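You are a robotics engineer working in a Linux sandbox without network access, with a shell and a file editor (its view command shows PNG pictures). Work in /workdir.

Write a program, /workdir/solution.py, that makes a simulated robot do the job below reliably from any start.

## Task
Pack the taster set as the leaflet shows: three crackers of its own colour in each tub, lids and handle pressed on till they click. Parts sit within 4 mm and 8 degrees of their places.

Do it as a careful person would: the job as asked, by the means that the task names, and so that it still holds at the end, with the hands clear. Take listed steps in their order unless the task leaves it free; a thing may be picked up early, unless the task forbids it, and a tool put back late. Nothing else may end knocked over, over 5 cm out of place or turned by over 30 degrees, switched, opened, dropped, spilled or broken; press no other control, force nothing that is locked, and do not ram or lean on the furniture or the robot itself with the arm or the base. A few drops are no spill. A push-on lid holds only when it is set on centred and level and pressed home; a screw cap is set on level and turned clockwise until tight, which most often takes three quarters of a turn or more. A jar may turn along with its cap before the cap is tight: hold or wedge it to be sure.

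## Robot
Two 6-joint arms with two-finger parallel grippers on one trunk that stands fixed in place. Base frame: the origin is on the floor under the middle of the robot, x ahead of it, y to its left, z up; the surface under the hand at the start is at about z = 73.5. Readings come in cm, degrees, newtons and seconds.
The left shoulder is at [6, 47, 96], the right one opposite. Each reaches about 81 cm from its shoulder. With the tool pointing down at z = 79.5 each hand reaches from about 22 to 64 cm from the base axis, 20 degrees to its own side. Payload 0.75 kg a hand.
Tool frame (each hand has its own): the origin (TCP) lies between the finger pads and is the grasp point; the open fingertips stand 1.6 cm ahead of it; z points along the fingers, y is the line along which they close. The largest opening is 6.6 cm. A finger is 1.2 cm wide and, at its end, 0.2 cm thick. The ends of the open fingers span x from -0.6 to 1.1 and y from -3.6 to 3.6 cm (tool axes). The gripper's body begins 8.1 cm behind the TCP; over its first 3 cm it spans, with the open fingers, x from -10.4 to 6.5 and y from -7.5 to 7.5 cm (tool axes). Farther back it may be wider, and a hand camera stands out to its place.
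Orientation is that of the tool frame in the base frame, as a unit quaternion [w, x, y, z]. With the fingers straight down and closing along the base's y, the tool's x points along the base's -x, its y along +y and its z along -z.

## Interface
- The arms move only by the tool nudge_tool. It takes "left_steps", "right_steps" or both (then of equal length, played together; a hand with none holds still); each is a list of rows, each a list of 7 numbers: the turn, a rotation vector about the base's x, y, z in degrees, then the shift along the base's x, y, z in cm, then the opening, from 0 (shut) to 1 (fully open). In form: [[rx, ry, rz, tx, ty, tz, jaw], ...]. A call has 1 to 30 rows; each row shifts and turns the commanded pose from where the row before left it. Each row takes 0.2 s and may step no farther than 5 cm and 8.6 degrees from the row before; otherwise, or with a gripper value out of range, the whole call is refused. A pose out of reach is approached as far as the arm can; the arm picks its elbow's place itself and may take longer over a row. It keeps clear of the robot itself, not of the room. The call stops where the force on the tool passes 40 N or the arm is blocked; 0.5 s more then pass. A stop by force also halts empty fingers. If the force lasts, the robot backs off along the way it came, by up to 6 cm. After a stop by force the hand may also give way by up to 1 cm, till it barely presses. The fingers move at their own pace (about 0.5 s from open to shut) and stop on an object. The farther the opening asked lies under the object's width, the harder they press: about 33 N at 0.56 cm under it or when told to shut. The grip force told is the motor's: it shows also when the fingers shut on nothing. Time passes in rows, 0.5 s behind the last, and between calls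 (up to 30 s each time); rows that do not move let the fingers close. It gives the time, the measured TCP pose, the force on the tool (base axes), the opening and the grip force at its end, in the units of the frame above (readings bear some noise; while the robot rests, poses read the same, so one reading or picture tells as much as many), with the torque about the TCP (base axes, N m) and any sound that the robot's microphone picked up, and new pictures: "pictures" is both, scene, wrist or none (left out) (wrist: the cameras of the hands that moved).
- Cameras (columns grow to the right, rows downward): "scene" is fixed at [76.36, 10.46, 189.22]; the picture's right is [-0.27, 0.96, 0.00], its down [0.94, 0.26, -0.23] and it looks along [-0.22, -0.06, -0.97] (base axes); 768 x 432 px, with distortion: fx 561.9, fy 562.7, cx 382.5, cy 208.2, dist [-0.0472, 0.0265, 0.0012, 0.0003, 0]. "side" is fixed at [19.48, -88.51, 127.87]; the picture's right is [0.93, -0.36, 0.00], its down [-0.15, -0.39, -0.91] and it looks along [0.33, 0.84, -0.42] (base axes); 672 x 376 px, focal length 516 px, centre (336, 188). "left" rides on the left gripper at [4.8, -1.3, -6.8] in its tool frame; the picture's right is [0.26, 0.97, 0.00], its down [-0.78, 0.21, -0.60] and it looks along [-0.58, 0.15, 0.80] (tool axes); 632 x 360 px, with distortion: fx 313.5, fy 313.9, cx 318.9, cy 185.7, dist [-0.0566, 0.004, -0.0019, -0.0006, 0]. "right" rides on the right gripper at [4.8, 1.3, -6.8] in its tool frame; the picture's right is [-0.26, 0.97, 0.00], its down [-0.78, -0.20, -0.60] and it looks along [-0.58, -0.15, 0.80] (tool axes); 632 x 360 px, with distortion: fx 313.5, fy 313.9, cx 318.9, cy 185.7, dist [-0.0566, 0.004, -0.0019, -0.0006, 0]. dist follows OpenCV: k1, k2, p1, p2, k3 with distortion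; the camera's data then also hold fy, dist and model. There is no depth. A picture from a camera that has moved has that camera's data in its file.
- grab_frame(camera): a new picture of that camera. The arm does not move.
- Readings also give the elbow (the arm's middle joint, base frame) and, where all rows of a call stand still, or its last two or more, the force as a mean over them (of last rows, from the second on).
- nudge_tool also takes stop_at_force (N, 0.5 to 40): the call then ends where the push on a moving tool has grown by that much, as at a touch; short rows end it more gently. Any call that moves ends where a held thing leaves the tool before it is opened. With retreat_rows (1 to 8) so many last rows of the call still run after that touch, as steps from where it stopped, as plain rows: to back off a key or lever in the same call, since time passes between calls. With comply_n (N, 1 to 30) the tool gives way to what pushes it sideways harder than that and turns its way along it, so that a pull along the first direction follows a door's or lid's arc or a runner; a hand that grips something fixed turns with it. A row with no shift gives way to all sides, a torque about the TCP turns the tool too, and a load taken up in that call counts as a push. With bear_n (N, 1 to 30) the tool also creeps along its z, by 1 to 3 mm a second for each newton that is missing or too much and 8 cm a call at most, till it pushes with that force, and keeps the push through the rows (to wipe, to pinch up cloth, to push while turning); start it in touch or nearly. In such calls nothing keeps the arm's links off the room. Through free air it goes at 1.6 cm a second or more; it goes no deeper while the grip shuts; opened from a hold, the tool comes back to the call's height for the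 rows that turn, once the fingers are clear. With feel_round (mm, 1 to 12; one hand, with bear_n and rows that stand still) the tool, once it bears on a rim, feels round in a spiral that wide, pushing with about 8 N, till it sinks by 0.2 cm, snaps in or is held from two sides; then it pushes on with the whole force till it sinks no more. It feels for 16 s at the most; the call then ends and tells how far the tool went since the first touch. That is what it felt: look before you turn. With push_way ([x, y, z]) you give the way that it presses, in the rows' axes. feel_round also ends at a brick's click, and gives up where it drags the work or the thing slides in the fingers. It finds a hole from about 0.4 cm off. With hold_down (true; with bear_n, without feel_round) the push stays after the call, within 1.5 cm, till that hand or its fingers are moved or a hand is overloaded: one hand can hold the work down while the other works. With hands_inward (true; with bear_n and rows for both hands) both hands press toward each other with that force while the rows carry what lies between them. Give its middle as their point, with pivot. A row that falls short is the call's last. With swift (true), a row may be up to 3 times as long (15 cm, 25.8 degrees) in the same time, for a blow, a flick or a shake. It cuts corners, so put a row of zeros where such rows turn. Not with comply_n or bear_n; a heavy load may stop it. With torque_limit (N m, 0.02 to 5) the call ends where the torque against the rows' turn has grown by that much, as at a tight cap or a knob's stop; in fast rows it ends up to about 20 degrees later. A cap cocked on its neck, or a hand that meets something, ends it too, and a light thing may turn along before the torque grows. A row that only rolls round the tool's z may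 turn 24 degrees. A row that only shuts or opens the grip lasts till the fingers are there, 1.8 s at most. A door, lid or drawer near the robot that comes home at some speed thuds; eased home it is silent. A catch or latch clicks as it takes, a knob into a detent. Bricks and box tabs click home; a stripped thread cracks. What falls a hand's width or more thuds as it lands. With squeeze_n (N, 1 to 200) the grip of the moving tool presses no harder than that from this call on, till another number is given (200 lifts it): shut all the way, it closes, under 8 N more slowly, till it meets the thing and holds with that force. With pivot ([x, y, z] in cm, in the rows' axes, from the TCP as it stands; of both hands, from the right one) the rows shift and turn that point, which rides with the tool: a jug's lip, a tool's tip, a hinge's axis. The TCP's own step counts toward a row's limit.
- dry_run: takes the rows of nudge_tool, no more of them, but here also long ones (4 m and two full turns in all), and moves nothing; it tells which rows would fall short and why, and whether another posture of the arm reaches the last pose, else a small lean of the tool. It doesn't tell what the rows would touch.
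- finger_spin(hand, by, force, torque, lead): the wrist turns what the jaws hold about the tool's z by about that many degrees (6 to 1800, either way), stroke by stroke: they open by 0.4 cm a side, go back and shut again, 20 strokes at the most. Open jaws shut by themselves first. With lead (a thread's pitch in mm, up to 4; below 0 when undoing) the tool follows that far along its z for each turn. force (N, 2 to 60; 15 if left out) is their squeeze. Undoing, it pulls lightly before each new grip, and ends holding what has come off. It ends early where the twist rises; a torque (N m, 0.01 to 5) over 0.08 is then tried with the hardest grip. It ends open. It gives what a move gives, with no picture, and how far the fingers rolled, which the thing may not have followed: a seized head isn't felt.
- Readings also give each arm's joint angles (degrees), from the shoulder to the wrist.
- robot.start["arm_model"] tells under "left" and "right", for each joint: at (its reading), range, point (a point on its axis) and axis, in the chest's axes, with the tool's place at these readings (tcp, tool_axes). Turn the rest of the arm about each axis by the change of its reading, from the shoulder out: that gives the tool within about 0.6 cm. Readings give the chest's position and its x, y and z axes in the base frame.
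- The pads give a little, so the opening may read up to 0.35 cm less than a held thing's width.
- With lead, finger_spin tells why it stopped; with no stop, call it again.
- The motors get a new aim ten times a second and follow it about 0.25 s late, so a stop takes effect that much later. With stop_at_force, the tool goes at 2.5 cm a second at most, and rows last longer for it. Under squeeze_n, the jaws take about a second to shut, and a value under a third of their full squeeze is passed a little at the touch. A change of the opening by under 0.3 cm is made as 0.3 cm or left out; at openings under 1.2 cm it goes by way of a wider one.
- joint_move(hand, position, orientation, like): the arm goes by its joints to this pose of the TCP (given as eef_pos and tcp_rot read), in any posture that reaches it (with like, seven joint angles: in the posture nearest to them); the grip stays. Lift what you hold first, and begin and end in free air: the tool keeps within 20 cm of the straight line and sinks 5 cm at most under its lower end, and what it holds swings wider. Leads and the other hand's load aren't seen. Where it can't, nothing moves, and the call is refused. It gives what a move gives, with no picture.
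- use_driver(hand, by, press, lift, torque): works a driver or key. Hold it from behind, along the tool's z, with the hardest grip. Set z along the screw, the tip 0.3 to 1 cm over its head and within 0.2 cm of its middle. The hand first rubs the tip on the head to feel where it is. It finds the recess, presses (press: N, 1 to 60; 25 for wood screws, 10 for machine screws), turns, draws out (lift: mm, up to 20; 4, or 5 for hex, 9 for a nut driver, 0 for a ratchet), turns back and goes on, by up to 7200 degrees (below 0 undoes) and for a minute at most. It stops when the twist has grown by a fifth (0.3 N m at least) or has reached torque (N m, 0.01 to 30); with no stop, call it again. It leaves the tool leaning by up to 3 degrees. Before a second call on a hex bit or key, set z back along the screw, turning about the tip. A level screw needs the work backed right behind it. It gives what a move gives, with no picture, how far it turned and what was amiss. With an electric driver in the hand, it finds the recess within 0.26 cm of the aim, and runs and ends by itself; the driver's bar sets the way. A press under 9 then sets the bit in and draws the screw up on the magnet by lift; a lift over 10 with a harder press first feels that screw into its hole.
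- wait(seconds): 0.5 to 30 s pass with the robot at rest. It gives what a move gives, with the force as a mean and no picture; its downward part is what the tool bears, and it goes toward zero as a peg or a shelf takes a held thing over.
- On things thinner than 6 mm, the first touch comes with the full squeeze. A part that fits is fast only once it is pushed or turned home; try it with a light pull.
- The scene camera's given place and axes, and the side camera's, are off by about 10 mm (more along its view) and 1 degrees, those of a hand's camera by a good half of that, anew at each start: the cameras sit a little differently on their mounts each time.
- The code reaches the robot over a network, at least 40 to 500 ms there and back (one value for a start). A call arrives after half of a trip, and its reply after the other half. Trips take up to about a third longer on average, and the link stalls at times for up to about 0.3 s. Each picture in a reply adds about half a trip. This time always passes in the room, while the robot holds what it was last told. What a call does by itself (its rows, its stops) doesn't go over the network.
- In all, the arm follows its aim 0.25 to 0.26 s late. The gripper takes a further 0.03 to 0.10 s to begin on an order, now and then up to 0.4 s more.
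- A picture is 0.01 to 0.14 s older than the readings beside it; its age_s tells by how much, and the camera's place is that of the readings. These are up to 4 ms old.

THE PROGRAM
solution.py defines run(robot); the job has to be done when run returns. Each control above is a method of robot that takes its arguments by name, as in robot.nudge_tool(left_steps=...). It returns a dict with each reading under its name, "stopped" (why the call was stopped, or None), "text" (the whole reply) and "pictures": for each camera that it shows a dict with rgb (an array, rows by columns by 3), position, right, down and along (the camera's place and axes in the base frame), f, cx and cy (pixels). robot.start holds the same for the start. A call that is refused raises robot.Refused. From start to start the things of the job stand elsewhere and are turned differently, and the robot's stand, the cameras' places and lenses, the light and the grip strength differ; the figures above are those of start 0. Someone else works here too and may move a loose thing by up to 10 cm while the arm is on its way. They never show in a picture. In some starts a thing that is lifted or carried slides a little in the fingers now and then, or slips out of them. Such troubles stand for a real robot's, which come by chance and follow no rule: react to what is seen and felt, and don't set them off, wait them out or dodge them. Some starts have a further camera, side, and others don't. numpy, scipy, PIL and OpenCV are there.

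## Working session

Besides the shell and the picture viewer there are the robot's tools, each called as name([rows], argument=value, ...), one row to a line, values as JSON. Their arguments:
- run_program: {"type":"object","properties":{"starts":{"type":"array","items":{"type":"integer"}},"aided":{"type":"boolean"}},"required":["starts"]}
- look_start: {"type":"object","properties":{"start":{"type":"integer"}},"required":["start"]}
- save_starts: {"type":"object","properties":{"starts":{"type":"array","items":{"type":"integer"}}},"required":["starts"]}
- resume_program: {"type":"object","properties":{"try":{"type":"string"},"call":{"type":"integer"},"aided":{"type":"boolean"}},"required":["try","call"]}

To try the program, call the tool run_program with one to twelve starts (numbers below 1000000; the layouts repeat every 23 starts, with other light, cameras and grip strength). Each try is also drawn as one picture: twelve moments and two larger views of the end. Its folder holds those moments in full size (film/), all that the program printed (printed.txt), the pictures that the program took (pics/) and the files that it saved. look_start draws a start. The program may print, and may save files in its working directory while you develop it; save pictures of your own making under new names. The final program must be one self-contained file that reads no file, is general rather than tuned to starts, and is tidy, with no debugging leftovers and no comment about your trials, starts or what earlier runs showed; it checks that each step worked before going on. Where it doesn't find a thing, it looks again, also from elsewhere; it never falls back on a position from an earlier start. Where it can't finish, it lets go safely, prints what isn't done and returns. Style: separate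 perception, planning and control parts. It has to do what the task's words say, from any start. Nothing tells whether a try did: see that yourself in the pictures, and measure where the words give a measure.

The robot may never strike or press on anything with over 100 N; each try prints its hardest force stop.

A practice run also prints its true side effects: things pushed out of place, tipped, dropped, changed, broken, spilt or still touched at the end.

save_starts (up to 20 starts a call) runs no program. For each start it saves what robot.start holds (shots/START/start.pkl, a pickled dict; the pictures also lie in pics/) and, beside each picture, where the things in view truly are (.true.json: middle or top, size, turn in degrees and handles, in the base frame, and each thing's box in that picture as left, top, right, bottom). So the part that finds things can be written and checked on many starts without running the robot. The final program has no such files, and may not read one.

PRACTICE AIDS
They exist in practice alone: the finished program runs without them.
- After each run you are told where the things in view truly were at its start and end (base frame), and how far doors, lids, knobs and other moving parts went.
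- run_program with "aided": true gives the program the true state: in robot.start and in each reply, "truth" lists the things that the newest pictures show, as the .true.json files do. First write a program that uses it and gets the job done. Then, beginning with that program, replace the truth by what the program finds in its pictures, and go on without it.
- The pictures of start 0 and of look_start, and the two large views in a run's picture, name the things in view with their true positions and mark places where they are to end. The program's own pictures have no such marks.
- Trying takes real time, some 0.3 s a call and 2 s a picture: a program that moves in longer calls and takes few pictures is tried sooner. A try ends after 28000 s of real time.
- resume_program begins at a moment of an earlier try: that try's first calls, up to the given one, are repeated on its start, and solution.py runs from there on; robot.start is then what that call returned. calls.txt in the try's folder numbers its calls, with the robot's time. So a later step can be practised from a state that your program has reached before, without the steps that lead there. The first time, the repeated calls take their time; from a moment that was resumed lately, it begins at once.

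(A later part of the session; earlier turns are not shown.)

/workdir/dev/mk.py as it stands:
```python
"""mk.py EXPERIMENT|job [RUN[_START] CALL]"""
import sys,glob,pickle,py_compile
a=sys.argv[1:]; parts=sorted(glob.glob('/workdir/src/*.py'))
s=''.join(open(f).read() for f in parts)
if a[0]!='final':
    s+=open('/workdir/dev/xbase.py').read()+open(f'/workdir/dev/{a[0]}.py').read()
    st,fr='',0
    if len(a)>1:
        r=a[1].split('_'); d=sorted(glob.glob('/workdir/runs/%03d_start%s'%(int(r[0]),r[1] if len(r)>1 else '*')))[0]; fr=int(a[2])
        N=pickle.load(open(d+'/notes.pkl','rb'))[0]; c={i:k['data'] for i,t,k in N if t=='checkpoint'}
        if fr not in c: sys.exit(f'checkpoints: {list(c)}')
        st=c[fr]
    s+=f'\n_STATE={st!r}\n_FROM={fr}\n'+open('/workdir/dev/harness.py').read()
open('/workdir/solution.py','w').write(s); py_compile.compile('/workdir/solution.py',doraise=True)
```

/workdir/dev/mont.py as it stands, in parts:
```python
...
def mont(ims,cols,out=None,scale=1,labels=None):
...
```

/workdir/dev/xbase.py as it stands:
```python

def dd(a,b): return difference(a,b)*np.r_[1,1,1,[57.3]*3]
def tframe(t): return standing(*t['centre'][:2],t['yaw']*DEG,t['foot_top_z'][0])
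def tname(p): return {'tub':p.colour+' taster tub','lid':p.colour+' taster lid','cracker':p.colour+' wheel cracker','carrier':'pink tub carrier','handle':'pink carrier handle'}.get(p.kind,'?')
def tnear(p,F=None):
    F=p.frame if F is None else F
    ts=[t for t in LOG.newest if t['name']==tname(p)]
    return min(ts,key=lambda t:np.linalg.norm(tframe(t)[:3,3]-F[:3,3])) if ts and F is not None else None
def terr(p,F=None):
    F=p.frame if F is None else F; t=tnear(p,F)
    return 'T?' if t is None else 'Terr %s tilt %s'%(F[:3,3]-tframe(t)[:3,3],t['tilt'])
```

run_program(starts=[700005,701018,702031,703044,704057,705070,706083,707096,708109,709122,710135,711148], aided=false)

```text
start 700005: the program ran to its end; ended at 781 s after 378 calls; force stops 0; side effects: none; picture: runs/037_start700005/film.png
truly, at the start (base frame, cm): pink tub carrier middle [59.4, 6.0, 74.7], turned 86.0 degrees; green taster tub middle [62.2, -13.9, 77.1], turned 137.0 degrees; green wheel cracker middle [51.0, 42.8, 74.7], turned -126.0 degrees; green wheel cracker middle [58.2, 32.0, 74.7], turned 147.0 degrees; green wheel cracker middle [61.0, 49.7, 74.7], turned -81.0 degrees; orange taster tub middle [52.6, -31.6, 77.1], turned 73.0 degrees; orange wheel cracker middle [52.9, 31.5, 74.7], turned -90.0 degrees; orange wheel cracker middle [55.7, 48.9, 74.7], turned 93.0 degrees; orange wheel cracker middle [62.8, 38.6, 74.7], turned 77.0 degrees; red taster tub middle [38.0, -17.9, 77.1], turned 106.0 degrees; red wheel cracker middle [50.2, 47.8, 74.7], turned 90.0 degrees; red wheel cracker middle [57.3, 38.0, 74.7], turned -8.0 degrees; red wheel cracker middle [61.8, 43.9, 74.7], turned 179.0 degrees; green taster lid middle [72.2, -38.8, 74.1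], turned -146.0 degrees; orange taster lid middle [46.1, -12.7, 74.1], turned -84.0 degrees; red taster lid middle [63.5, -26.7, 74.1], turned 80.0 degrees
truly, at the end (base frame, cm): pink tub carrier middle [30.8, 2.8, 74.7], turned 90.0 degrees; green taster tub middle [30.7, -4.3, 77.8], turned 158.0 degrees; green wheel cracker middle [30.0, -4.9, 76.0], turned 124.0 degrees; green wheel cracker middle [31.5, -3.8, 76.0], turned 120.0 degrees; green wheel cracker middle [30.7, -3.7, 78.1], turned -158.0 degrees; orange taster tub middle [30.8, 2.7, 77.8], turned 119.0 degrees; orange wheel cracker middle [30.4, 3.1, 77.1], turned -111.0 degrees; orange wheel cracker middle [31.2, 2.5, 75.4], turned -115.0 degrees; orange wheel cracker middle [31.4, 2.1, 78.5], turned 26.0 degrees; red taster tub middle [30.9, 9.9, 77.8], turned 107.0 degrees; red wheel cracker middle [30.8, 9.5, 75.4], turned -2.0 degrees; red wheel cracker middle [31.1, 9.1, 78.5], turned -52.0 degrees; red wheel cracker middle [30.8, 10.6, 77.4], turned 172.0 degrees; green taster lid middle [30.7, -4.3, 81.2], turned -67.0 degrees; orange taster lid middle [30.8, 2.7, 81.2], turned -61.0 degrees; red taster lid middle [30.9, 9.9, 81.2], turned 124.0 degrees
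Packing the green tub: the green tub is not where it was.
The taster set is packed.

start 701018: the program ran to its end; ended at 799 s after 400 calls; force stops 0; side effects: none; picture: runs/037_start701018/film.png
truly, at the start (base frame, cm): pink tub carrier middle [44.7, 6.6, 74.7], turned -6.0 degrees; green taster tub middle [71.8, -32.3, 77.1], turned -70.0 degrees; green wheel cracker middle [52.6, 35.9, 74.7], turned -120.0 degrees; green wheel cracker middle [60.8, 25.9, 74.7], turned 152.0 degrees; green wheel cracker middle [61.9, 43.8, 74.7], turned -76.0 degrees; orange taster tub middle [47.3, -19.2, 77.1], turned 60.0 degrees; orange wheel cracker middle [55.6, 24.8, 74.7], turned -84.0 degrees; orange wheel cracker middle [56.7, 42.5, 74.7], turned 98.0 degrees; orange wheel cracker middle [64.7, 32.9, 74.7], turned 82.0 degrees; red taster tub middle [57.4, -24.8, 77.1], turned 146.0 degrees; red wheel cracker middle [51.3, 40.8, 74.7], turned 96.0 degrees; red wheel cracker middle [59.3, 31.7, 74.7], turned -2.0 degrees; red wheel cracker middle [63.2, 38.0, 74.7], turned -175.0 degrees; green taster lid middle [57.3, -41.8, 74.1], turned -29.0 degrees; orange taster lid middle [66.6, -21.1, 74.1], turned -121.0 degrees; red taster lid middle [54.9, -6.4, 74.1], turned 90.0 degrees
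truly, at the end (base frame, cm): pink tub carrier middle [28.5, 2.8, 74.7], turned -90.0 degrees; green taster tub middle [28.5, 9.9, 77.8], turned -15.0 degrees; green wheel cracker middle [28.9, 9.4, 77.1], turned -167.0 degrees; green wheel cracker middle [28.3, 10.3, 75.4], turned 41.0 degrees; green wheel cracker middle [28.0, 10.6, 78.5], turned -123.0 degrees; orange taster tub middle [28.5, 2.7, 77.8], turned 93.0 degrees; orange wheel cracker middle [29.0, 3.4, 77.0], turned 103.0 degrees; orange wheel cracker middle [28.0, 2.4, 75.4], turned 22.0 degrees; orange wheel cracker middle [28.0, 1.8, 78.4], turned 63.0 degrees; red taster tub middle [28.3, -4.4, 77.8], turned -179.0 degrees; red wheel cracker middle [28.4, -5.1, 75.8], turned 62.0 degrees; red wheel cracker middle [28.2, -3.6, 76.5], turned -39.0 degrees; red wheel cracker middle [28.5, -5.4, 78.4], turned -161.0 degrees; green taster lid middle [28.5, 9.9, 81.2], turned 34.0 degrees; orange taster lid middle [28.5, 2.7, 81.2], turned -79.0 degrees; red taster lid middle [28.3, -4.4, 81.2], turned 114.0 degrees
Packing the green tub: the carrier is not where it was.
The taster set is packed.

start 702031: the program ran to its end; ended at 720 s after 393 calls; force stops 0; side effects: none; picture: runs/037_start702031/film.png
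truly, at the start (base frame, cm): pink tub carrier middle [56.3, 2.2, 74.7], turned -90.0 degrees; green taster tub middle [57.0, -27.8, 77.1], turned 166.0 degrees; green wheel cracker middle [51.9, 37.4, 74.7], turned -131.0 degrees; green wheel cracker middle [58.1, 26.0, 74.7], turned 141.0 degrees; green wheel cracker middle [62.5, 43.4, 74.7], turned -87.0 degrees; orange taster tub middle [38.5, -12.7, 77.1], turned 55.0 degrees; orange wheel cracker middle [52.7, 25.9, 74.7], turned -95.0 degrees; orange wheel cracker middle [57.2, 43.1, 74.7], turned 88.0 degrees; orange wheel cracker middle [63.2, 32.2, 74.7], turned 71.0 degrees; red taster tub middle [45.0, 5.6, 77.1], turned -104.0 degrees; red wheel cracker middle [51.5, 42.5, 74.7], turned 85.0 degrees; red wheel cracker middle [57.7, 32.1, 74.7], turned -13.0 degrees; red wheel cracker middle [62.7, 37.5, 74.7], turned 174.0 degrees; green taster lid middle [59.3, -36.5, 74.1], turned -2.0 degrees; orange taster lid middle [57.2, -19.1, 74.1], turned -131.0 degrees; red taster lid middle [38.9, -22.8, 74.1], turned -151.0 degrees
truly, at the end (base frame, cm): pink tub carrier middle [30.7, 5.9, 74.7], turned -90.0 degrees; green taster tub middle [30.7, 13.2, 77.8], turned -135.0 degrees; green wheel cracker middle [30.6, 12.6, 77.1], turned -179.0 degrees; green wheel cracker middle [30.5, 13.6, 75.4], turned 116.0 degrees; green wheel cracker middle [30.5, 13.8, 78.7], turned -133.0 degrees; orange taster tub middle [30.7, 5.9, 77.8], turned 76.0 degrees; orange wheel cracker middle [30.6, 5.8, 75.4], turned -129.0 degrees; orange wheel cracker middle [30.1, 5.8, 78.7], turned 32.0 degrees; orange wheel cracker middle [30.9, 5.7, 77.1], turned 53.0 degrees; red taster tub middle [30.7, -1.2, 77.8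], turned -119.0 degrees; red wheel cracker middle [30.9, -1.8, 78.1], turned 29.0 degrees; red wheel cracker middle [29.8, -1.0, 76.0], turned -104.0 degrees; red wheel cracker middle [31.5, -1.0, 76.0], turned 82.0 degrees; green taster lid middle [30.7, 13.2, 81.2], turned 31.0 degrees; orange taster lid middle [30.7, 5.9, 81.2], turned -95.0 degrees; red taster lid middle [30.7, -1.2, 81.2], turned -126.0 degrees
The taster set is packed.

start 703044: the program ran to its end; ended at 903 s after 390 calls; force stops 0; side effects: none; picture: runs/037_start703044/film.png
truly, at the start (base frame, cm): pink tub carrier middle [45.4, 13.1, 74.7], turned 174.0 degrees; green taster tub middle [43.7, -32.6, 77.1], turned 169.0 degrees; green wheel cracker middle [43.3, 36.8, 74.7], turned -114.0 degrees; green wheel cracker middle [52.6, 27.7, 74.7], turned 159.0 degrees; green wheel cracker middle [51.6, 45.6, 74.7], turned -69.0 degrees; orange taster tub middle [49.3, 1.6, 77.1], turned -83.0 degrees; orange wheel cracker middle [47.5, 26.1, 74.7], turned -78.0 degrees; orange wheel cracker middle [46.6, 43.8, 74.7], turned 105.0 degrees; orange wheel cracker middle [55.6, 35.1, 74.7], turned 89.0 degrees; red taster tub middle [56.2, -9.1, 77.1], turned 132.0 degrees; red wheel cracker middle [41.4, 41.5, 74.7], turned 102.0 degrees; red wheel cracker middle [50.4, 33.4, 74.7], turned 4.0 degrees; red wheel cracker middle [53.6, 40.1, 74.7], turned -169.0 degrees; green taster lid middle [47.1, -41.7, 74.1], turned -176.0 degrees; orange taster lid middle [54.2, -21.9, 74.1], turned 34.0 degrees; red taster lid middle [59.7, -32.1, 74.1], turned 144.0 degrees
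truly, at the end (base frame, cm): pink tub carrier middle [29.0, 3.0, 74.7], turned 90.0 degrees; green taster tub middle [29.0, -4.1, 77.8], turned -150.0 degrees; green wheel cracker middle [29.3, -3.6, 75.4], turned 3.0 degrees; green wheel cracker middle [28.7, -4.9, 77.0], turned 24.0 degrees; green wheel cracker middle [29.5, -3.3, 78.4], turned -145.0 degrees; orange taster tub middle [28.8, 3.1, 77.8], turned -112.0 degrees; orange wheel cracker middle [28.3, 2.4, 76.0], turned -173.0 degrees; orange wheel cracker middle [28.8, 2.7, 78.2], turned 42.0 degrees; orange wheel cracker middle [29.4, 3.8, 76.1], turned 78.0 degrees; red taster tub middle [28.9, 10.2, 77.8], turned 176.0 degrees; red wheel cracker middle [28.9, 9.3, 78.5], turned 29.0 degrees; red wheel cracker middle [28.6, 9.8, 75.4], turned -40.0 degrees; red wheel cracker middle [29.0, 10.8, 77.1], turned 153.0 degrees; green taster lid middle [29.0, -4.1, 81.2], turned -122.0 degrees; orange taster lid middle [28.8, 3.1, 81.2], turned 73.0 degrees; red taster lid middle [28.9, 10.2, 81.2], turned -165.0 degrees
The taster set is packed.

start 704057: the program ran to its end; ended at 749 s after 362 calls; force stops 0; side effects: none; picture: runs/037_start704057/film.png
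truly, at the start (base frame, cm): pink tub carrier middle [48.7, 8.3, 74.7], turned 22.0 degrees; green taster tub middle [48.3, -43.8, 77.1], turned -150.0 degrees; green wheel cracker middle [42.0, 39.5, 74.7], turned -150.0 degrees; green wheel cracker middle [44.3, 26.8, 74.7], turned 123.0 degrees; green wheel cracker middle [54.0, 41.8, 74.7], turned -105.0 degrees; orange taster tub middle [56.6, -6.0, 77.1], turned -130.0 degrees; orange wheel cracker middle [39.2, 28.4, 74.7], turned -113.0 degrees; orange wheel cracker middle [48.9, 43.3, 74.7], turned 69.0 degrees; orange wheel cracker middle [51.2, 31.0, 74.7], turned 53.0 degrees; red taster tub middle [56.3, -24.1, 77.1], turned 23.0 degrees; red wheel cracker middle [43.3, 44.4, 74.7], turned 66.0 degrees; red wheel cracker middle [45.9, 32.6, 74.7], turned -31.0 degrees; red wheel cracker middle [52.4, 36.2, 74.7], turned 156.0 degrees; green taster lid middle [61.9, -35.3, 74.1], turned 16.0 degrees; orange taster lid middle [73.9, -28.4, 74.1], turned -163.0 degrees; red taster lid middle [66.9, -17.8, 74.1], turned -145.0 degrees
truly, at the end (base frame, cm): pink tub carrier middle [29.0, 2.8, 74.7], turned -90.0 degrees; green taster tub middle [29.1, 9.9, 77.8], turned -86.0 degrees; green wheel cracker middle [28.9, 9.5, 77.1], turned 98.0 degrees; green wheel cracker middle [29.4, 9.8, 75.4], turned 82.0 degrees; green wheel cracker middle [28.9, 9.3, 78.7], turned -152.0 degrees; orange taster tub middle [29.0, 2.7, 77.8], turned -95.0 degrees; orange wheel cracker middle [29.5, 2.7, 75.4], turned -154.0 degrees; orange wheel cracker middle [29.8, 2.8, 77.7], turned 8.0 degrees; orange wheel cracker middle [28.0, 2.6, 77.5], turned 106.0 degrees; red taster tub middle [29.1, -4.3, 77.8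], turned 60.0 degrees; red wheel cracker middle [28.7, -5.1, 78.0], turned -13.0 degrees; red wheel cracker middle [28.8, -4.7, 75.4], turned -75.0 degrees; red wheel cracker middle [29.6, -3.7, 77.5], turned 127.0 degrees; green taster lid middle [29.1, 9.9, 81.2], turned 73.0 degrees; orange taster lid middle [29.0, 2.7, 81.2], turned -53.0 degrees; red taster lid middle [29.1, -4.3, 81.2], turned -74.0 degrees
The taster set is packed.

start 705070: the program ran to its end; ended at 507 s after 275 calls; force stops 0; side effects: tt lid green is still touched; picture: runs/037_start705070/film.png
truly, at the start (base frame, cm): pink tub carrier middle [41.2, -6.8, 74.7], turned -176.0 degrees; green taster tub middle [64.3, -12.2, 77.1], turned 146.0 degrees; green wheel cracker middle [50.6, 39.3, 74.7], turned -122.0 degrees; green wheel cracker middle [58.5, 29.0, 74.7], turned 151.0 degrees; green wheel cracker middle [60.1, 46.9, 74.7], turned -77.0 degrees; orange taster tub middle [52.1, -41.0, 77.1], turned 174.0 degrees; orange wheel cracker middle [53.2, 28.1, 74.7], turned -86.0 degrees; orange wheel cracker middle [54.9, 45.7, 74.7], turned 97.0 degrees; orange wheel cracker middle [62.6, 35.9, 74.7], turned 81.0 degrees; red taster tub middle [48.1, 13.7, 77.1], turned 129.0 degrees; red wheel cracker middle [49.4, 44.2, 74.7], turned 94.0 degrees; red wheel cracker middle [57.2, 34.9, 74.7], turned -4.0 degrees; red wheel cracker middle [61.3, 41.1, 74.7], turned -177.0 degrees; green taster lid middle [73.2, -22.8, 74.1], turned 39.0 degrees; orange taster lid middle [53.4, -24.4, 74.1], turned 169.0 degrees; red taster lid middle [67.7, -33.1, 74.1], turned -24.0 degrees
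truly, at the end (base frame, cm): pink tub carrier middle [29.3, 2.7, 74.7], turned -90.0 degrees; green taster tub middle [29.3, 9.9, 77.8], turned -164.0 degrees; green wheel cracker middle [29.8, 9.9, 75.4], turned -161.0 degrees; green wheel cracker middle [30.2, 10.1, 77.6], turned 111.0 degrees; green wheel cracker middle [28.3, 9.6, 77.3], turned -86.0 degrees; orange taster tub middle [29.4, 2.6, 77.8], turned -127.0 degrees; orange wheel cracker middle [30.3, 2.6, 78.6], turned -110.0 degrees; orange wheel cracker middle [29.3, 3.1, 75.4], turned -1.0 degrees; orange wheel cracker middle [28.8, 2.6, 77.1], turned 39.0 degrees; red taster tub middle [29.4, -4.4, 77.8], turned 101.0 degrees; red wheel cracker middle [29.8, -5.1, 77.6], turned 5.0 degrees; red wheel cracker middle [29.2, -3.4, 77.3], turned 18.0 degrees; red wheel cracker middle [29.6, -4.9, 75.4], turned 82.0 degrees; green taster lid middle [29.0, 9.9, 83.8], turned 147.0 degrees; orange taster lid middle [53.4, -24.4, 74.1], turned 169.0 degrees; red taster lid middle [67.7, -33.1, 74.1], turned -24.0 degrees
Packing the green lid: there is no way to put the green lid in its place.
Taking stock: there is no room to put the green lid down.
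Taking stock: there is no room to put the green lid down.
Taking stock: there is no room to put the green lid down.
Taking stock: there is no room to put the green lid down.
Clearing the right hand: there is no room to put the green lid down.
Clearing the right hand: there is no room to put the green lid down.
Clearing the right hand: there is no room to put the green lid down.
Clearing the right hand: there is no room to put the green lid down.
Not done. Not packed: green lid, orange lid, red lid, pink handle.

start 706083: the program ran to its end; ended at 668 s after 349 calls; force stops 0; side effects: none; picture: runs/037_start706083/film.png
truly, at the start (base frame, cm): pink tub carrier middle [55.1, 8.9, 74.7], turned -87.0 degrees; green taster tub middle [62.5, -23.9, 77.1], turned 62.0 degrees; green wheel cracker middle [49.4, 42.0, 74.7], turned -141.0 degrees; green wheel cracker middle [53.6, 29.8, 74.7], turned 131.0 degrees; green wheel cracker middle [60.9, 46.1, 74.7], turned -97.0 degrees; orange taster tub middle [74.1, -38.9, 77.1], turned 146.0 degrees; orange wheel cracker middle [48.3, 30.6, 74.7], turned -105.0 degrees; orange wheel cracker middle [55.7, 46.7, 74.7], turned 78.0 degrees; orange wheel cracker middle [59.7, 34.9, 74.7], turned 61.0 degrees; red taster tub middle [48.4, -12.8, 77.1], turned -56.0 degrees; red wheel cracker middle [50.0, 47.1, 74.7], turned 75.0 degrees; red wheel cracker middle [54.2, 35.8, 74.7], turned -23.0 degrees; red wheel cracker middle [60.2, 40.2, 74.7], turned 164.0 degrees; green taster lid middle [63.7, -39.0, 74.1], turned 14.0 degrees; orange taster lid middle [41.8, 7.9, 74.1], turned 36.0 degrees; red taster lid middle [34.9, -27.7, 74.1], turned -167.0 degrees
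truly, at the end (base frame, cm): pink tub carrier middle [28.8, 2.6, 74.7], turned -90.0 degrees; green taster tub middle [28.8, 9.7, 77.8], turned 117.0 degrees; green wheel cracker middle [29.1, 10.2, 77.1], turned -113.0 degrees; green wheel cracker middle [28.5, 9.3, 75.4], turned 76.0 degrees; green wheel cracker middle [28.8, 9.1, 78.7], turned 171.0 degrees; orange taster tub middle [28.9, 2.6, 77.8], turned -84.0 degrees; orange wheel cracker middle [29.0, 1.8, 75.8], turned -146.0 degrees; orange wheel cracker middle [29.7, 2.5, 78.1], turned 19.0 degrees; orange wheel cracker middle [28.3, 3.5, 76.9], turned 28.0 degrees; red taster tub middle [28.7, -4.5, 77.8], turned -32.0 degrees; red wheel cracker middle [29.2, -4.9, 77.1], turned -110.0 degrees; red wheel cracker middle [28.5, -4.2, 75.4], turned -81.0 degrees; red wheel cracker middle [28.2, -4.0, 78.6], turned 105.0 degrees; green taster lid middle [28.8, 9.7, 81.2], turned 75.0 degrees; orange taster lid middle [28.9, 2.6, 81.2], turned 20.0 degrees; red taster lid middle [28.7, -4.5, 81.2], turned -139.0 degrees
The taster set is packed.

start 707096: the program ran to its end; ended at 881 s after 413 calls; force stops 0; side effects: none; picture: runs/037_start707096/film.png
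truly, at the start (base frame, cm): pink tub carrier middle [58.0, -0.4, 74.7], turned -90.0 degrees; green taster tub middle [38.3, -26.1, 77.1], turned -18.0 degrees; green wheel cracker middle [51.1, 41.7, 74.7], turned -162.0 degrees; green wheel cracker middle [50.7, 28.8, 74.7], turned 111.0 degrees; green wheel cracker middle [63.3, 41.5, 74.7], turned -117.0 degrees; orange taster tub middle [57.6, -19.0, 77.1], turned 8.0 degrees; orange wheel cracker middle [46.0, 31.5, 74.7], turned -126.0 degrees; orange wheel cracker middle [58.6, 44.0, 74.7], turned 57.0 degrees; orange wheel cracker middle [58.2, 31.5, 74.7], turned 41.0 degrees; red taster tub middle [44.8, -1.8, 77.1], turned -71.0 degrees; red wheel cracker middle [53.4, 46.3, 74.7], turned 54.0 degrees; red wheel cracker middle [53.4, 34.2, 74.7], turned -44.0 degrees; red wheel cracker middle [60.5, 36.3, 74.7], turned 143.0 degrees; green taster lid middle [38.0, -15.1, 74.1], turned 120.0 degrees; orange taster lid middle [55.6, -46.6, 74.1], turned 37.0 degrees; red taster lid middle [58.8, -29.3, 74.1], turned 137.0 degrees
truly, at the end (base frame, cm): pink tub carrier middle [30.7, 2.8, 74.7], turned -102.0 degrees; green taster tub middle [32.2, 10.0, 77.8], turned -21.0 degrees; green wheel cracker middle [31.6, 10.5, 77.0], turned 177.0 degrees; green wheel cracker middle [32.5, 9.5, 75.4], turned -70.0 degrees; green wheel cracker middle [33.0, 9.4, 78.4], turned -158.0 degrees; orange taster tub middle [30.7, 2.9, 77.8], turned 47.0 degrees; orange wheel cracker middle [30.5, 2.4, 75.4], turned 31.0 degrees; orange wheel cracker middle [30.6, 3.9, 77.4], turned 166.0 degrees; orange wheel cracker middle [31.0, 1.9, 77.8], turned -97.0 degrees; red taster tub middle [29.2, -4.1, 77.8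], turned -57.0 degrees; red wheel cracker middle [29.9, -3.6, 76.0], turned -67.0 degrees; red wheel cracker middle [28.4, -4.5, 76.0], turned -67.0 degrees; red wheel cracker middle [29.2, -4.2, 78.1], turned 94.0 degrees; green taster lid middle [32.2, 10.0, 81.2], turned 104.0 degrees; orange taster lid middle [30.7, 2.9, 81.2], turned 99.0 degrees; red taster lid middle [29.2, -4.1, 81.2], turned 111.0 degrees
Packing the red lid: the red lid does not click.
The taster set is packed.

start 708109: the program ran to its end; ended at 669 s after 350 calls; force stops 0; side effects: none; picture: runs/037_start708109/film.png
truly, at the start (base frame, cm): pink tub carrier middle [40.5, -1.8, 74.7], turned -165.0 degrees; green taster tub middle [33.6, -15.5, 77.1], turned 43.0 degrees; green wheel cracker middle [40.0, 30.1, 74.7], turned -120.0 degrees; green wheel cracker middle [48.3, 20.2, 74.7], turned 152.0 degrees; green wheel cracker middle [49.3, 38.0, 74.7], turned -76.0 degrees; orange taster tub middle [57.3, -26.7, 77.1], turned -145.0 degrees; orange wheel cracker middle [43.0, 19.1, 74.7], turned -84.0 degrees; orange wheel cracker middle [44.1, 36.7, 74.7], turned 99.0 degrees; orange wheel cracker middle [52.1, 27.2, 74.7], turned 82.0 degrees; red taster tub middle [47.8, -21.3, 77.1], turned -174.0 degrees; red wheel cracker middle [38.7, 35.1, 74.7], turned 96.0 degrees; red wheel cracker middle [46.7, 26.0, 74.7], turned -2.0 degrees; red wheel cracker middle [50.6, 32.3, 74.7], turned -175.0 degrees; green taster lid middle [59.8, -35.7, 74.1], turned -107.0 degrees; orange taster lid middle [48.1, -38.8, 74.1], turned 133.0 degrees; red taster lid middle [69.5, -25.9, 74.1], turned -3.0 degrees
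truly, at the end (base frame, cm): pink tub carrier middle [27.3, 3.2, 74.7], turned -90.0 degrees; green taster tub middle [27.4, 10.5, 77.8], turned 66.0 degrees; green wheel cracker middle [26.4, 10.5, 77.4], turned 87.0 degrees; green wheel cracker middle [27.7, 10.1, 75.4], turned 92.0 degrees; green wheel cracker middle [28.1, 10.5, 77.6], turned -90.0 degrees; orange taster tub middle [27.3, 3.1, 77.8], turned -100.0 degrees; orange wheel cracker middle [27.6, 3.0, 75.4], turned -110.0 degrees; orange wheel cracker middle [28.0, 3.6, 78.5], turned 46.0 degrees; orange wheel cracker middle [26.7, 2.9, 77.1], turned 53.0 degrees; red taster tub middle [27.2, -3.9, 77.8], turned -140.0 degrees; red wheel cracker middle [28.0, -3.9, 78.2], turned 33.0 degrees; red wheel cracker middle [27.6, -4.6, 75.8], turned -25.0 degrees; red wheel cracker middle [26.7, -3.3, 76.5], turned -176.0 degrees; green taster lid middle [27.4, 10.5, 81.2], turned -49.0 degrees; orange taster lid middle [27.3, 3.1, 81.2], turned -171.0 degrees; red taster lid middle [27.2, -3.9, 81.2], turned 54.0 degrees
The taster set is packed.

start 709122: the program ran to its end; ended at 754 s after 362 calls; force stops 0; side effects: none; picture: runs/037_start709122/film.png
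truly, at the start (base frame, cm): pink tub carrier middle [55.6, 0.8, 74.7], turned -96.0 degrees; green taster tub middle [35.8, 3.0, 77.1], turned 21.0 degrees; green wheel cracker middle [42.4, 39.6, 74.7], turned -130.0 degrees; green wheel cracker middle [48.7, 28.3, 74.7], turned 142.0 degrees; green wheel cracker middle [52.9, 45.7, 74.7], turned -86.0 degrees; orange taster tub middle [67.2, -29.8, 77.1], turned -76.0 degrees; orange wheel cracker middle [43.4, 28.2, 74.7], turned -94.0 degrees; orange wheel cracker middle [47.6, 45.4, 74.7], turned 88.0 degrees; orange wheel cracker middle [53.8, 34.6, 74.7], turned 72.0 degrees; red taster tub middle [43.2, -5.6, 77.1], turned -10.0 degrees; red wheel cracker middle [42.0, 44.7, 74.7], turned 85.0 degrees; red wheel cracker middle [48.3, 34.4, 74.7], turned -12.0 degrees; red wheel cracker middle [53.2, 39.9, 74.7], turned 175.0 degrees; green taster lid middle [40.0, -18.7, 74.1], turned 119.0 degrees; orange taster lid middle [37.0, -33.0, 74.1], turned 58.0 degrees; red taster lid middle [53.0, -18.6, 74.1], turned 156.0 degrees
truly, at the end (base frame, cm): pink tub carrier middle [27.4, 0.0, 74.7], turned -78.0 degrees; green taster tub middle [25.8, 7.0, 77.8], turned 34.0 degrees; green wheel cracker middle [26.3, 6.8, 77.0], turned 142.0 degrees; green wheel cracker middle [25.2, 7.2, 75.7], turned 96.0 degrees; green wheel cracker middle [25.1, 7.2, 78.7], turned -154.0 degrees; orange taster tub middle [27.3, -0.1, 77.8], turned -3.0 degrees; orange wheel cracker middle [26.8, 0.1, 75.4], turned -128.0 degrees; orange wheel cracker middle [26.5, 0.0, 78.4], turned 35.0 degrees; orange wheel cracker middle [28.1, -0.3, 77.0], turned 135.0 degrees; red taster tub middle [28.9, -7.1, 77.8], turned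 2.0 degrees; red wheel cracker middle [28.4, -7.0, 75.4], turned 55.0 degrees; red wheel cracker middle [28.0, -7.0, 77.6], turned -106.0 degrees; red wheel cracker middle [29.8, -7.4, 77.3], turned 77.0 degrees; green taster lid middle [25.8, 7.0, 81.2], turned 137.0 degrees; orange taster lid middle [27.3, -0.1, 81.2], turned 100.0 degrees; red taster lid middle [28.9, -7.1, 81.2], turned -174.0 degrees
The taster set is packed.

start 710135: the program ran to its end; ended at 814 s after 429 calls; force stops 0; side effects: none; picture: runs/037_start710135/film.png
truly, at the start (base frame, cm): pink tub carrier middle [48.5, 3.4, 74.7], turned 31.0 degrees; green taster tub middle [63.9, -37.6, 77.1], turned -165.0 degrees; green wheel cracker middle [44.8, 37.4, 74.7], turned -161.0 degrees; green wheel cracker middle [44.7, 24.5, 74.7], turned 112.0 degrees; green wheel cracker middle [57.0, 37.4, 74.7], turned -116.0 degrees; orange taster tub middle [39.2, -21.4, 77.1], turned -111.0 degrees; orange wheel cracker middle [40.0, 27.0, 74.7], turned -124.0 degrees; orange wheel cracker middle [52.3, 39.8, 74.7], turned 58.0 degrees; orange wheel cracker middle [52.2, 27.3, 74.7], turned 42.0 degrees; red taster tub middle [75.2, -35.9, 77.1], turned -24.0 degrees; red wheel cracker middle [47.0, 42.0, 74.7], turned 55.0 degrees; red wheel cracker middle [47.3, 29.9, 74.7], turned -42.0 degrees; red wheel cracker middle [54.4, 32.2, 74.7], turned 145.0 degrees; green taster lid middle [48.4, -12.9, 74.1], turned -35.0 degrees; orange taster lid middle [53.0, -30.7, 74.1], turned -107.0 degrees; red taster lid middle [65.0, -18.6, 74.1], turned 80.0 degrees
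truly, at the end (base frame, cm): pink tub carrier middle [28.3, 2.8, 74.7], turned -91.0 degrees; green taster tub middle [28.4, 9.9, 77.8], turned -105.0 degrees; green wheel cracker middle [28.8, 9.4, 77.1], turned -19.0 degrees; green wheel cracker middle [28.1, 10.3, 75.4], turned 56.0 degrees; green wheel cracker middle [27.8, 10.5, 78.5], turned -155.0 degrees; orange taster tub middle [28.3, 2.8, 77.8], turned -83.0 degrees; orange wheel cracker middle [28.7, 3.1, 75.4], turned -152.0 degrees; orange wheel cracker middle [28.5, 3.6, 77.6], turned -37.0 degrees; orange wheel cracker middle [27.7, 2.0, 77.4], turned -42.0 degrees; red taster tub middle [28.2, -4.4, 77.8], turned 105.0 degrees; red wheel cracker middle [27.3, -4.3, 78.5], turned 0.0 degrees; red wheel cracker middle [27.8, -4.2, 75.4], turned -78.0 degrees; red wheel cracker middle [28.8, -4.6, 77.1], turned 104.0 degrees; green taster lid middle [28.4, 9.9, 81.2], turned -6.0 degrees; orange taster lid middle [28.3, 2.8, 81.2], turned -60.0 degrees; red taster lid middle [28.2, -4.4, 81.2], turned 141.0 degrees
Packing the red lid: the red lid is not to be seen in the hand.
Packing the red lid: the red lid is not to be seen in the hand.
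The taster set is packed.

start 711148: the program ran to its end; ended at 672 s after 380 calls; force stops 0; side effects: none; picture: runs/037_start711148/film.png
truly, at the start (base frame, cm): pink tub carrier middle [44.2, -5.1, 74.7], turned -6.0 degrees; green taster tub middle [50.5, -23.5, 77.1], turned -12.0 degrees; green wheel cracker middle [42.0, 24.9, 74.7], turned -137.0 degrees; green wheel cracker middle [46.9, 13.0, 74.7], turned 135.0 degrees; green wheel cracker middle [53.1, 29.7, 74.7], turned -93.0 degrees; orange taster tub middle [34.5, -30.5, 77.1], turned -106.0 degrees; orange wheel cracker middle [41.6, 13.5, 74.7], turned -101.0 degrees; orange wheel cracker middle [47.8, 30.0, 74.7], turned 81.0 degrees; orange wheel cracker middle [52.7, 18.5, 74.7], turned 65.0 degrees; red taster tub middle [72.8, -30.5, 77.1], turned -22.0 degrees; red wheel cracker middle [42.2, 30.0, 74.7], turned 79.0 degrees; red wheel cracker middle [47.2, 19.0, 74.7], turned -19.0 degrees; red wheel cracker middle [52.8, 23.9, 74.7], turned 168.0 degrees; green taster lid middle [50.4, -36.5, 74.1], turned 166.0 degrees; orange taster lid middle [60.4, -18.1, 74.1], turned 45.0 degrees; red taster lid middle [62.6, -30.7, 74.1], turned -55.0 degrees
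truly, at the end (base frame, cm): pink tub carrier middle [28.7, 2.8, 74.7], turned 90.0 degrees; green taster tub middle [28.7, -4.3, 77.8], turned 23.0 degrees; green wheel cracker middle [29.0, -4.8, 77.1], turned 45.0 degrees; green wheel cracker middle [28.8, -4.2, 75.4], turned 137.0 degrees; green wheel cracker middle [28.5, -3.7, 78.7], turned -138.0 degrees; orange taster tub middle [28.7, 2.7, 77.8], turned -71.0 degrees; orange wheel cracker middle [28.9, 1.9, 75.8], turned -108.0 degrees; orange wheel cracker middle [29.0, 2.1, 78.3], turned 47.0 degrees; orange wheel cracker middle [28.4, 3.6, 76.8], turned 30.0 degrees; red taster tub middle [28.7, 10.0, 77.8], turned 44.0 degrees; red wheel cracker middle [29.4, 9.4, 78.5], turned 42.0 degrees; red wheel cracker middle [28.5, 9.5, 75.4], turned -46.0 degrees; red wheel cracker middle [28.2, 10.3, 77.1], turned 161.0 degrees; green taster lid middle [28.7, -4.3, 81.2], turned -146.0 degrees; orange taster lid middle [28.7, 2.7, 81.2], turned 82.0 degrees; red taster lid middle [28.7, 10.0, 81.2], turned -2.0 degrees
The taster set is packed.
```

```bash
cd /workdir/runs/037_start705070 && ls; ls pics | tail -12; tail -14 calls.txt | cut -c1-400; cat pics/$(ls pics | grep json | tail -1)
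```

```text
calls.txt
film
film.png
pics
printed.txt
solution.py
312_right.json
312_right.png
313_right.json
313_right.png
314_right.json
314_right.png
315_right.json
315_right.png
317_right.json
317_right.png
318_right.json
318_right.png
262 487.8 s nudge_tool
263 489.4 s nudge_tool
264 491.0 s nudge_tool
265 492.6 s nudge_tool
266 493.4 s nudge_tool
267 494.8 s nudge_tool
268 495.6 s nudge_tool
269 497.3 s nudge_tool
270 499.0 s nudge_tool
271 500.7 s nudge_tool
272 502.4 s nudge_tool
273 504.0 s nudge_tool
274 505.7 s nudge_tool
275 507.4 s nudge_tool
{"position": [32.91, 2.98, 86.3], "right": [-0.8606, -0.4943, 0.1223], "down": [-0.0073, 0.2521, 0.9677], "along": [-0.5092, 0.8319, -0.2206], "f": 313.5, "cx": 318.9, "cy": 185.7, "fy": 313.9, "dist": [-0.0566, 0.004, -0.0019, -0.0006, 0], "model": "radial", "age_s": 0.031}
```

```bash
cd /workdir/runs/037_start705070 && ls pics | grep png | tail -16 | tr '\n' ' '; cd /workdir && cat dev/mont.py; python - <<'E'
import sys; sys.path.insert(0,'dev')
from mont import mont
import cv2,glob
fs=sorted(glob.glob('runs/037_start705070/pics/*.png'))[-16:-4]
mont([cv2.imread(f) for f in fs],3,'v/a.png',0.7,[f.split('/')[-1] for f in fs])
E
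```

```text
278_left.png 282_left.png 287_left.png 292_left.png 294_right.png 296_right.png 303_right.png 308_right.png 310_right.png 311_right.png 312_right.png 313_right.png 314_right.png 315_right.png 317_right.png 318_right.png import cv2,numpy as np,sys
def mont(ims,cols,out=None,scale=1,labels=None):
    ims=[cv2.imread(i) if isinstance(i,str) else i for i in ims]
    ims=[cv2.resize(i,None,fx=scale,fy=scale,interpolation=cv2.INTER_CUBIC if scale>1 else cv2.INTER_AREA) if scale!=1 else i.copy() for i in ims]
    h=max(i.shape[0] for i in ims);w=max(i.shape[1] for i in ims)
    rows=(len(ims)+cols-1)//cols
    M=np.zeros((rows*h,cols*w,3),np.uint8)
    for k,i in enumerate(ims):
        if labels: cv2.putText(i,str(labels[k]),(3,14),0,0.5,(0,255,255),1,cv2.LINE_AA)
        M[k//cols*h:k//cols*h+i.shape[0],k%cols*w:k%cols*w+i.shape[1]]=i
    if out: cv2.imwrite(out,M)
    return M
if __name__=='__main__':
    out,cols,scale=sys.argv[1],int(sys.argv[2]),float(sys.argv[3])
    fs=sys.argv[4:]
    mont(fs,cols,out,scale,['/'.join(f.split('/')[-3:]).replace('/pics','') for f in fs])
```

View /workdir/v/a.png

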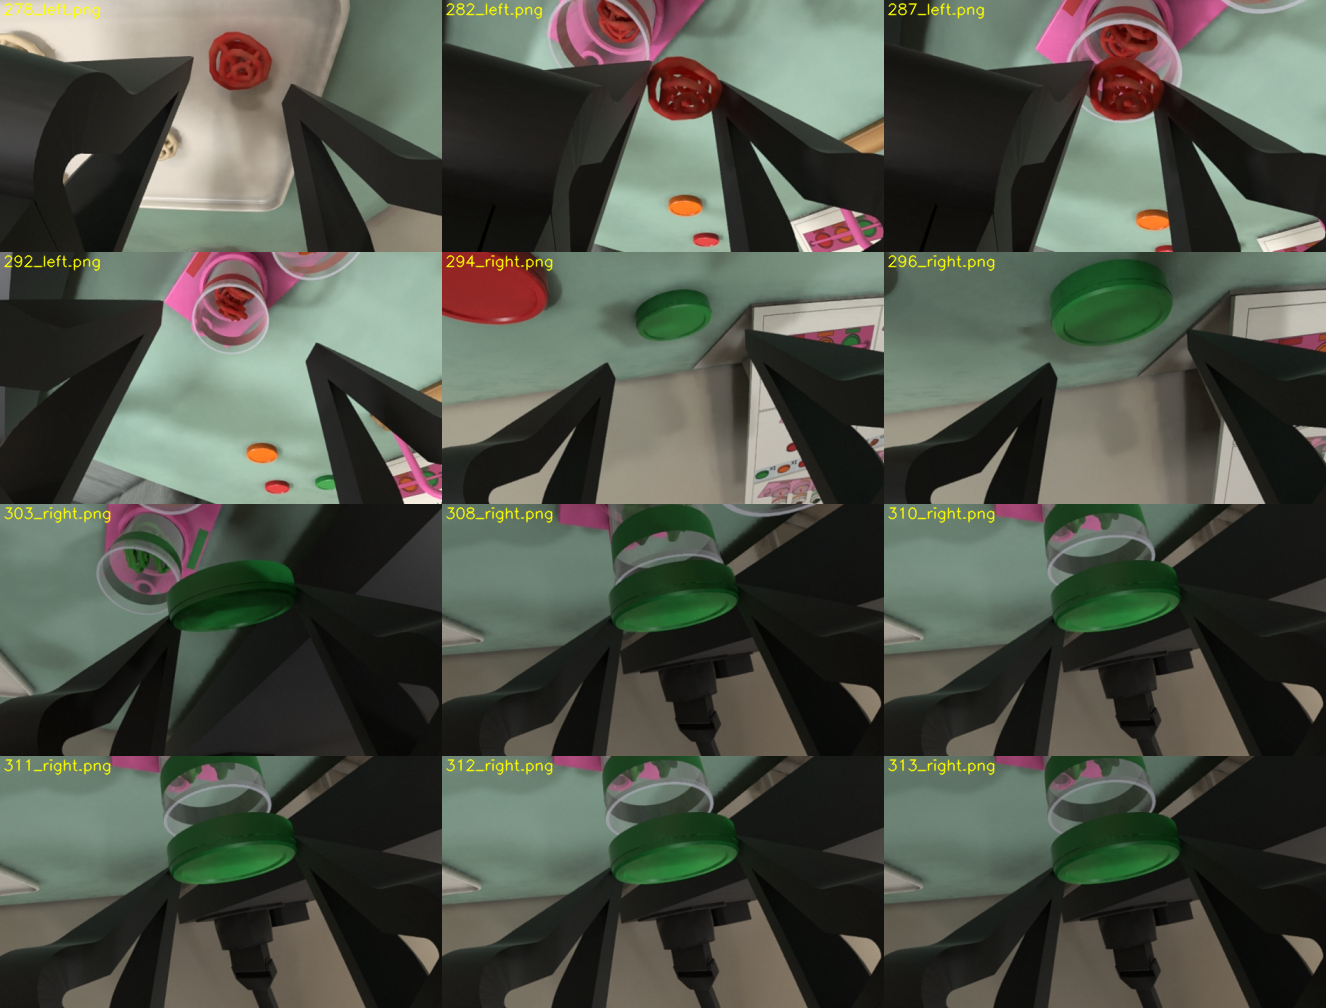

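```bash
cd /workdir && python dev/mk.py job
```

```text
(no output)
```

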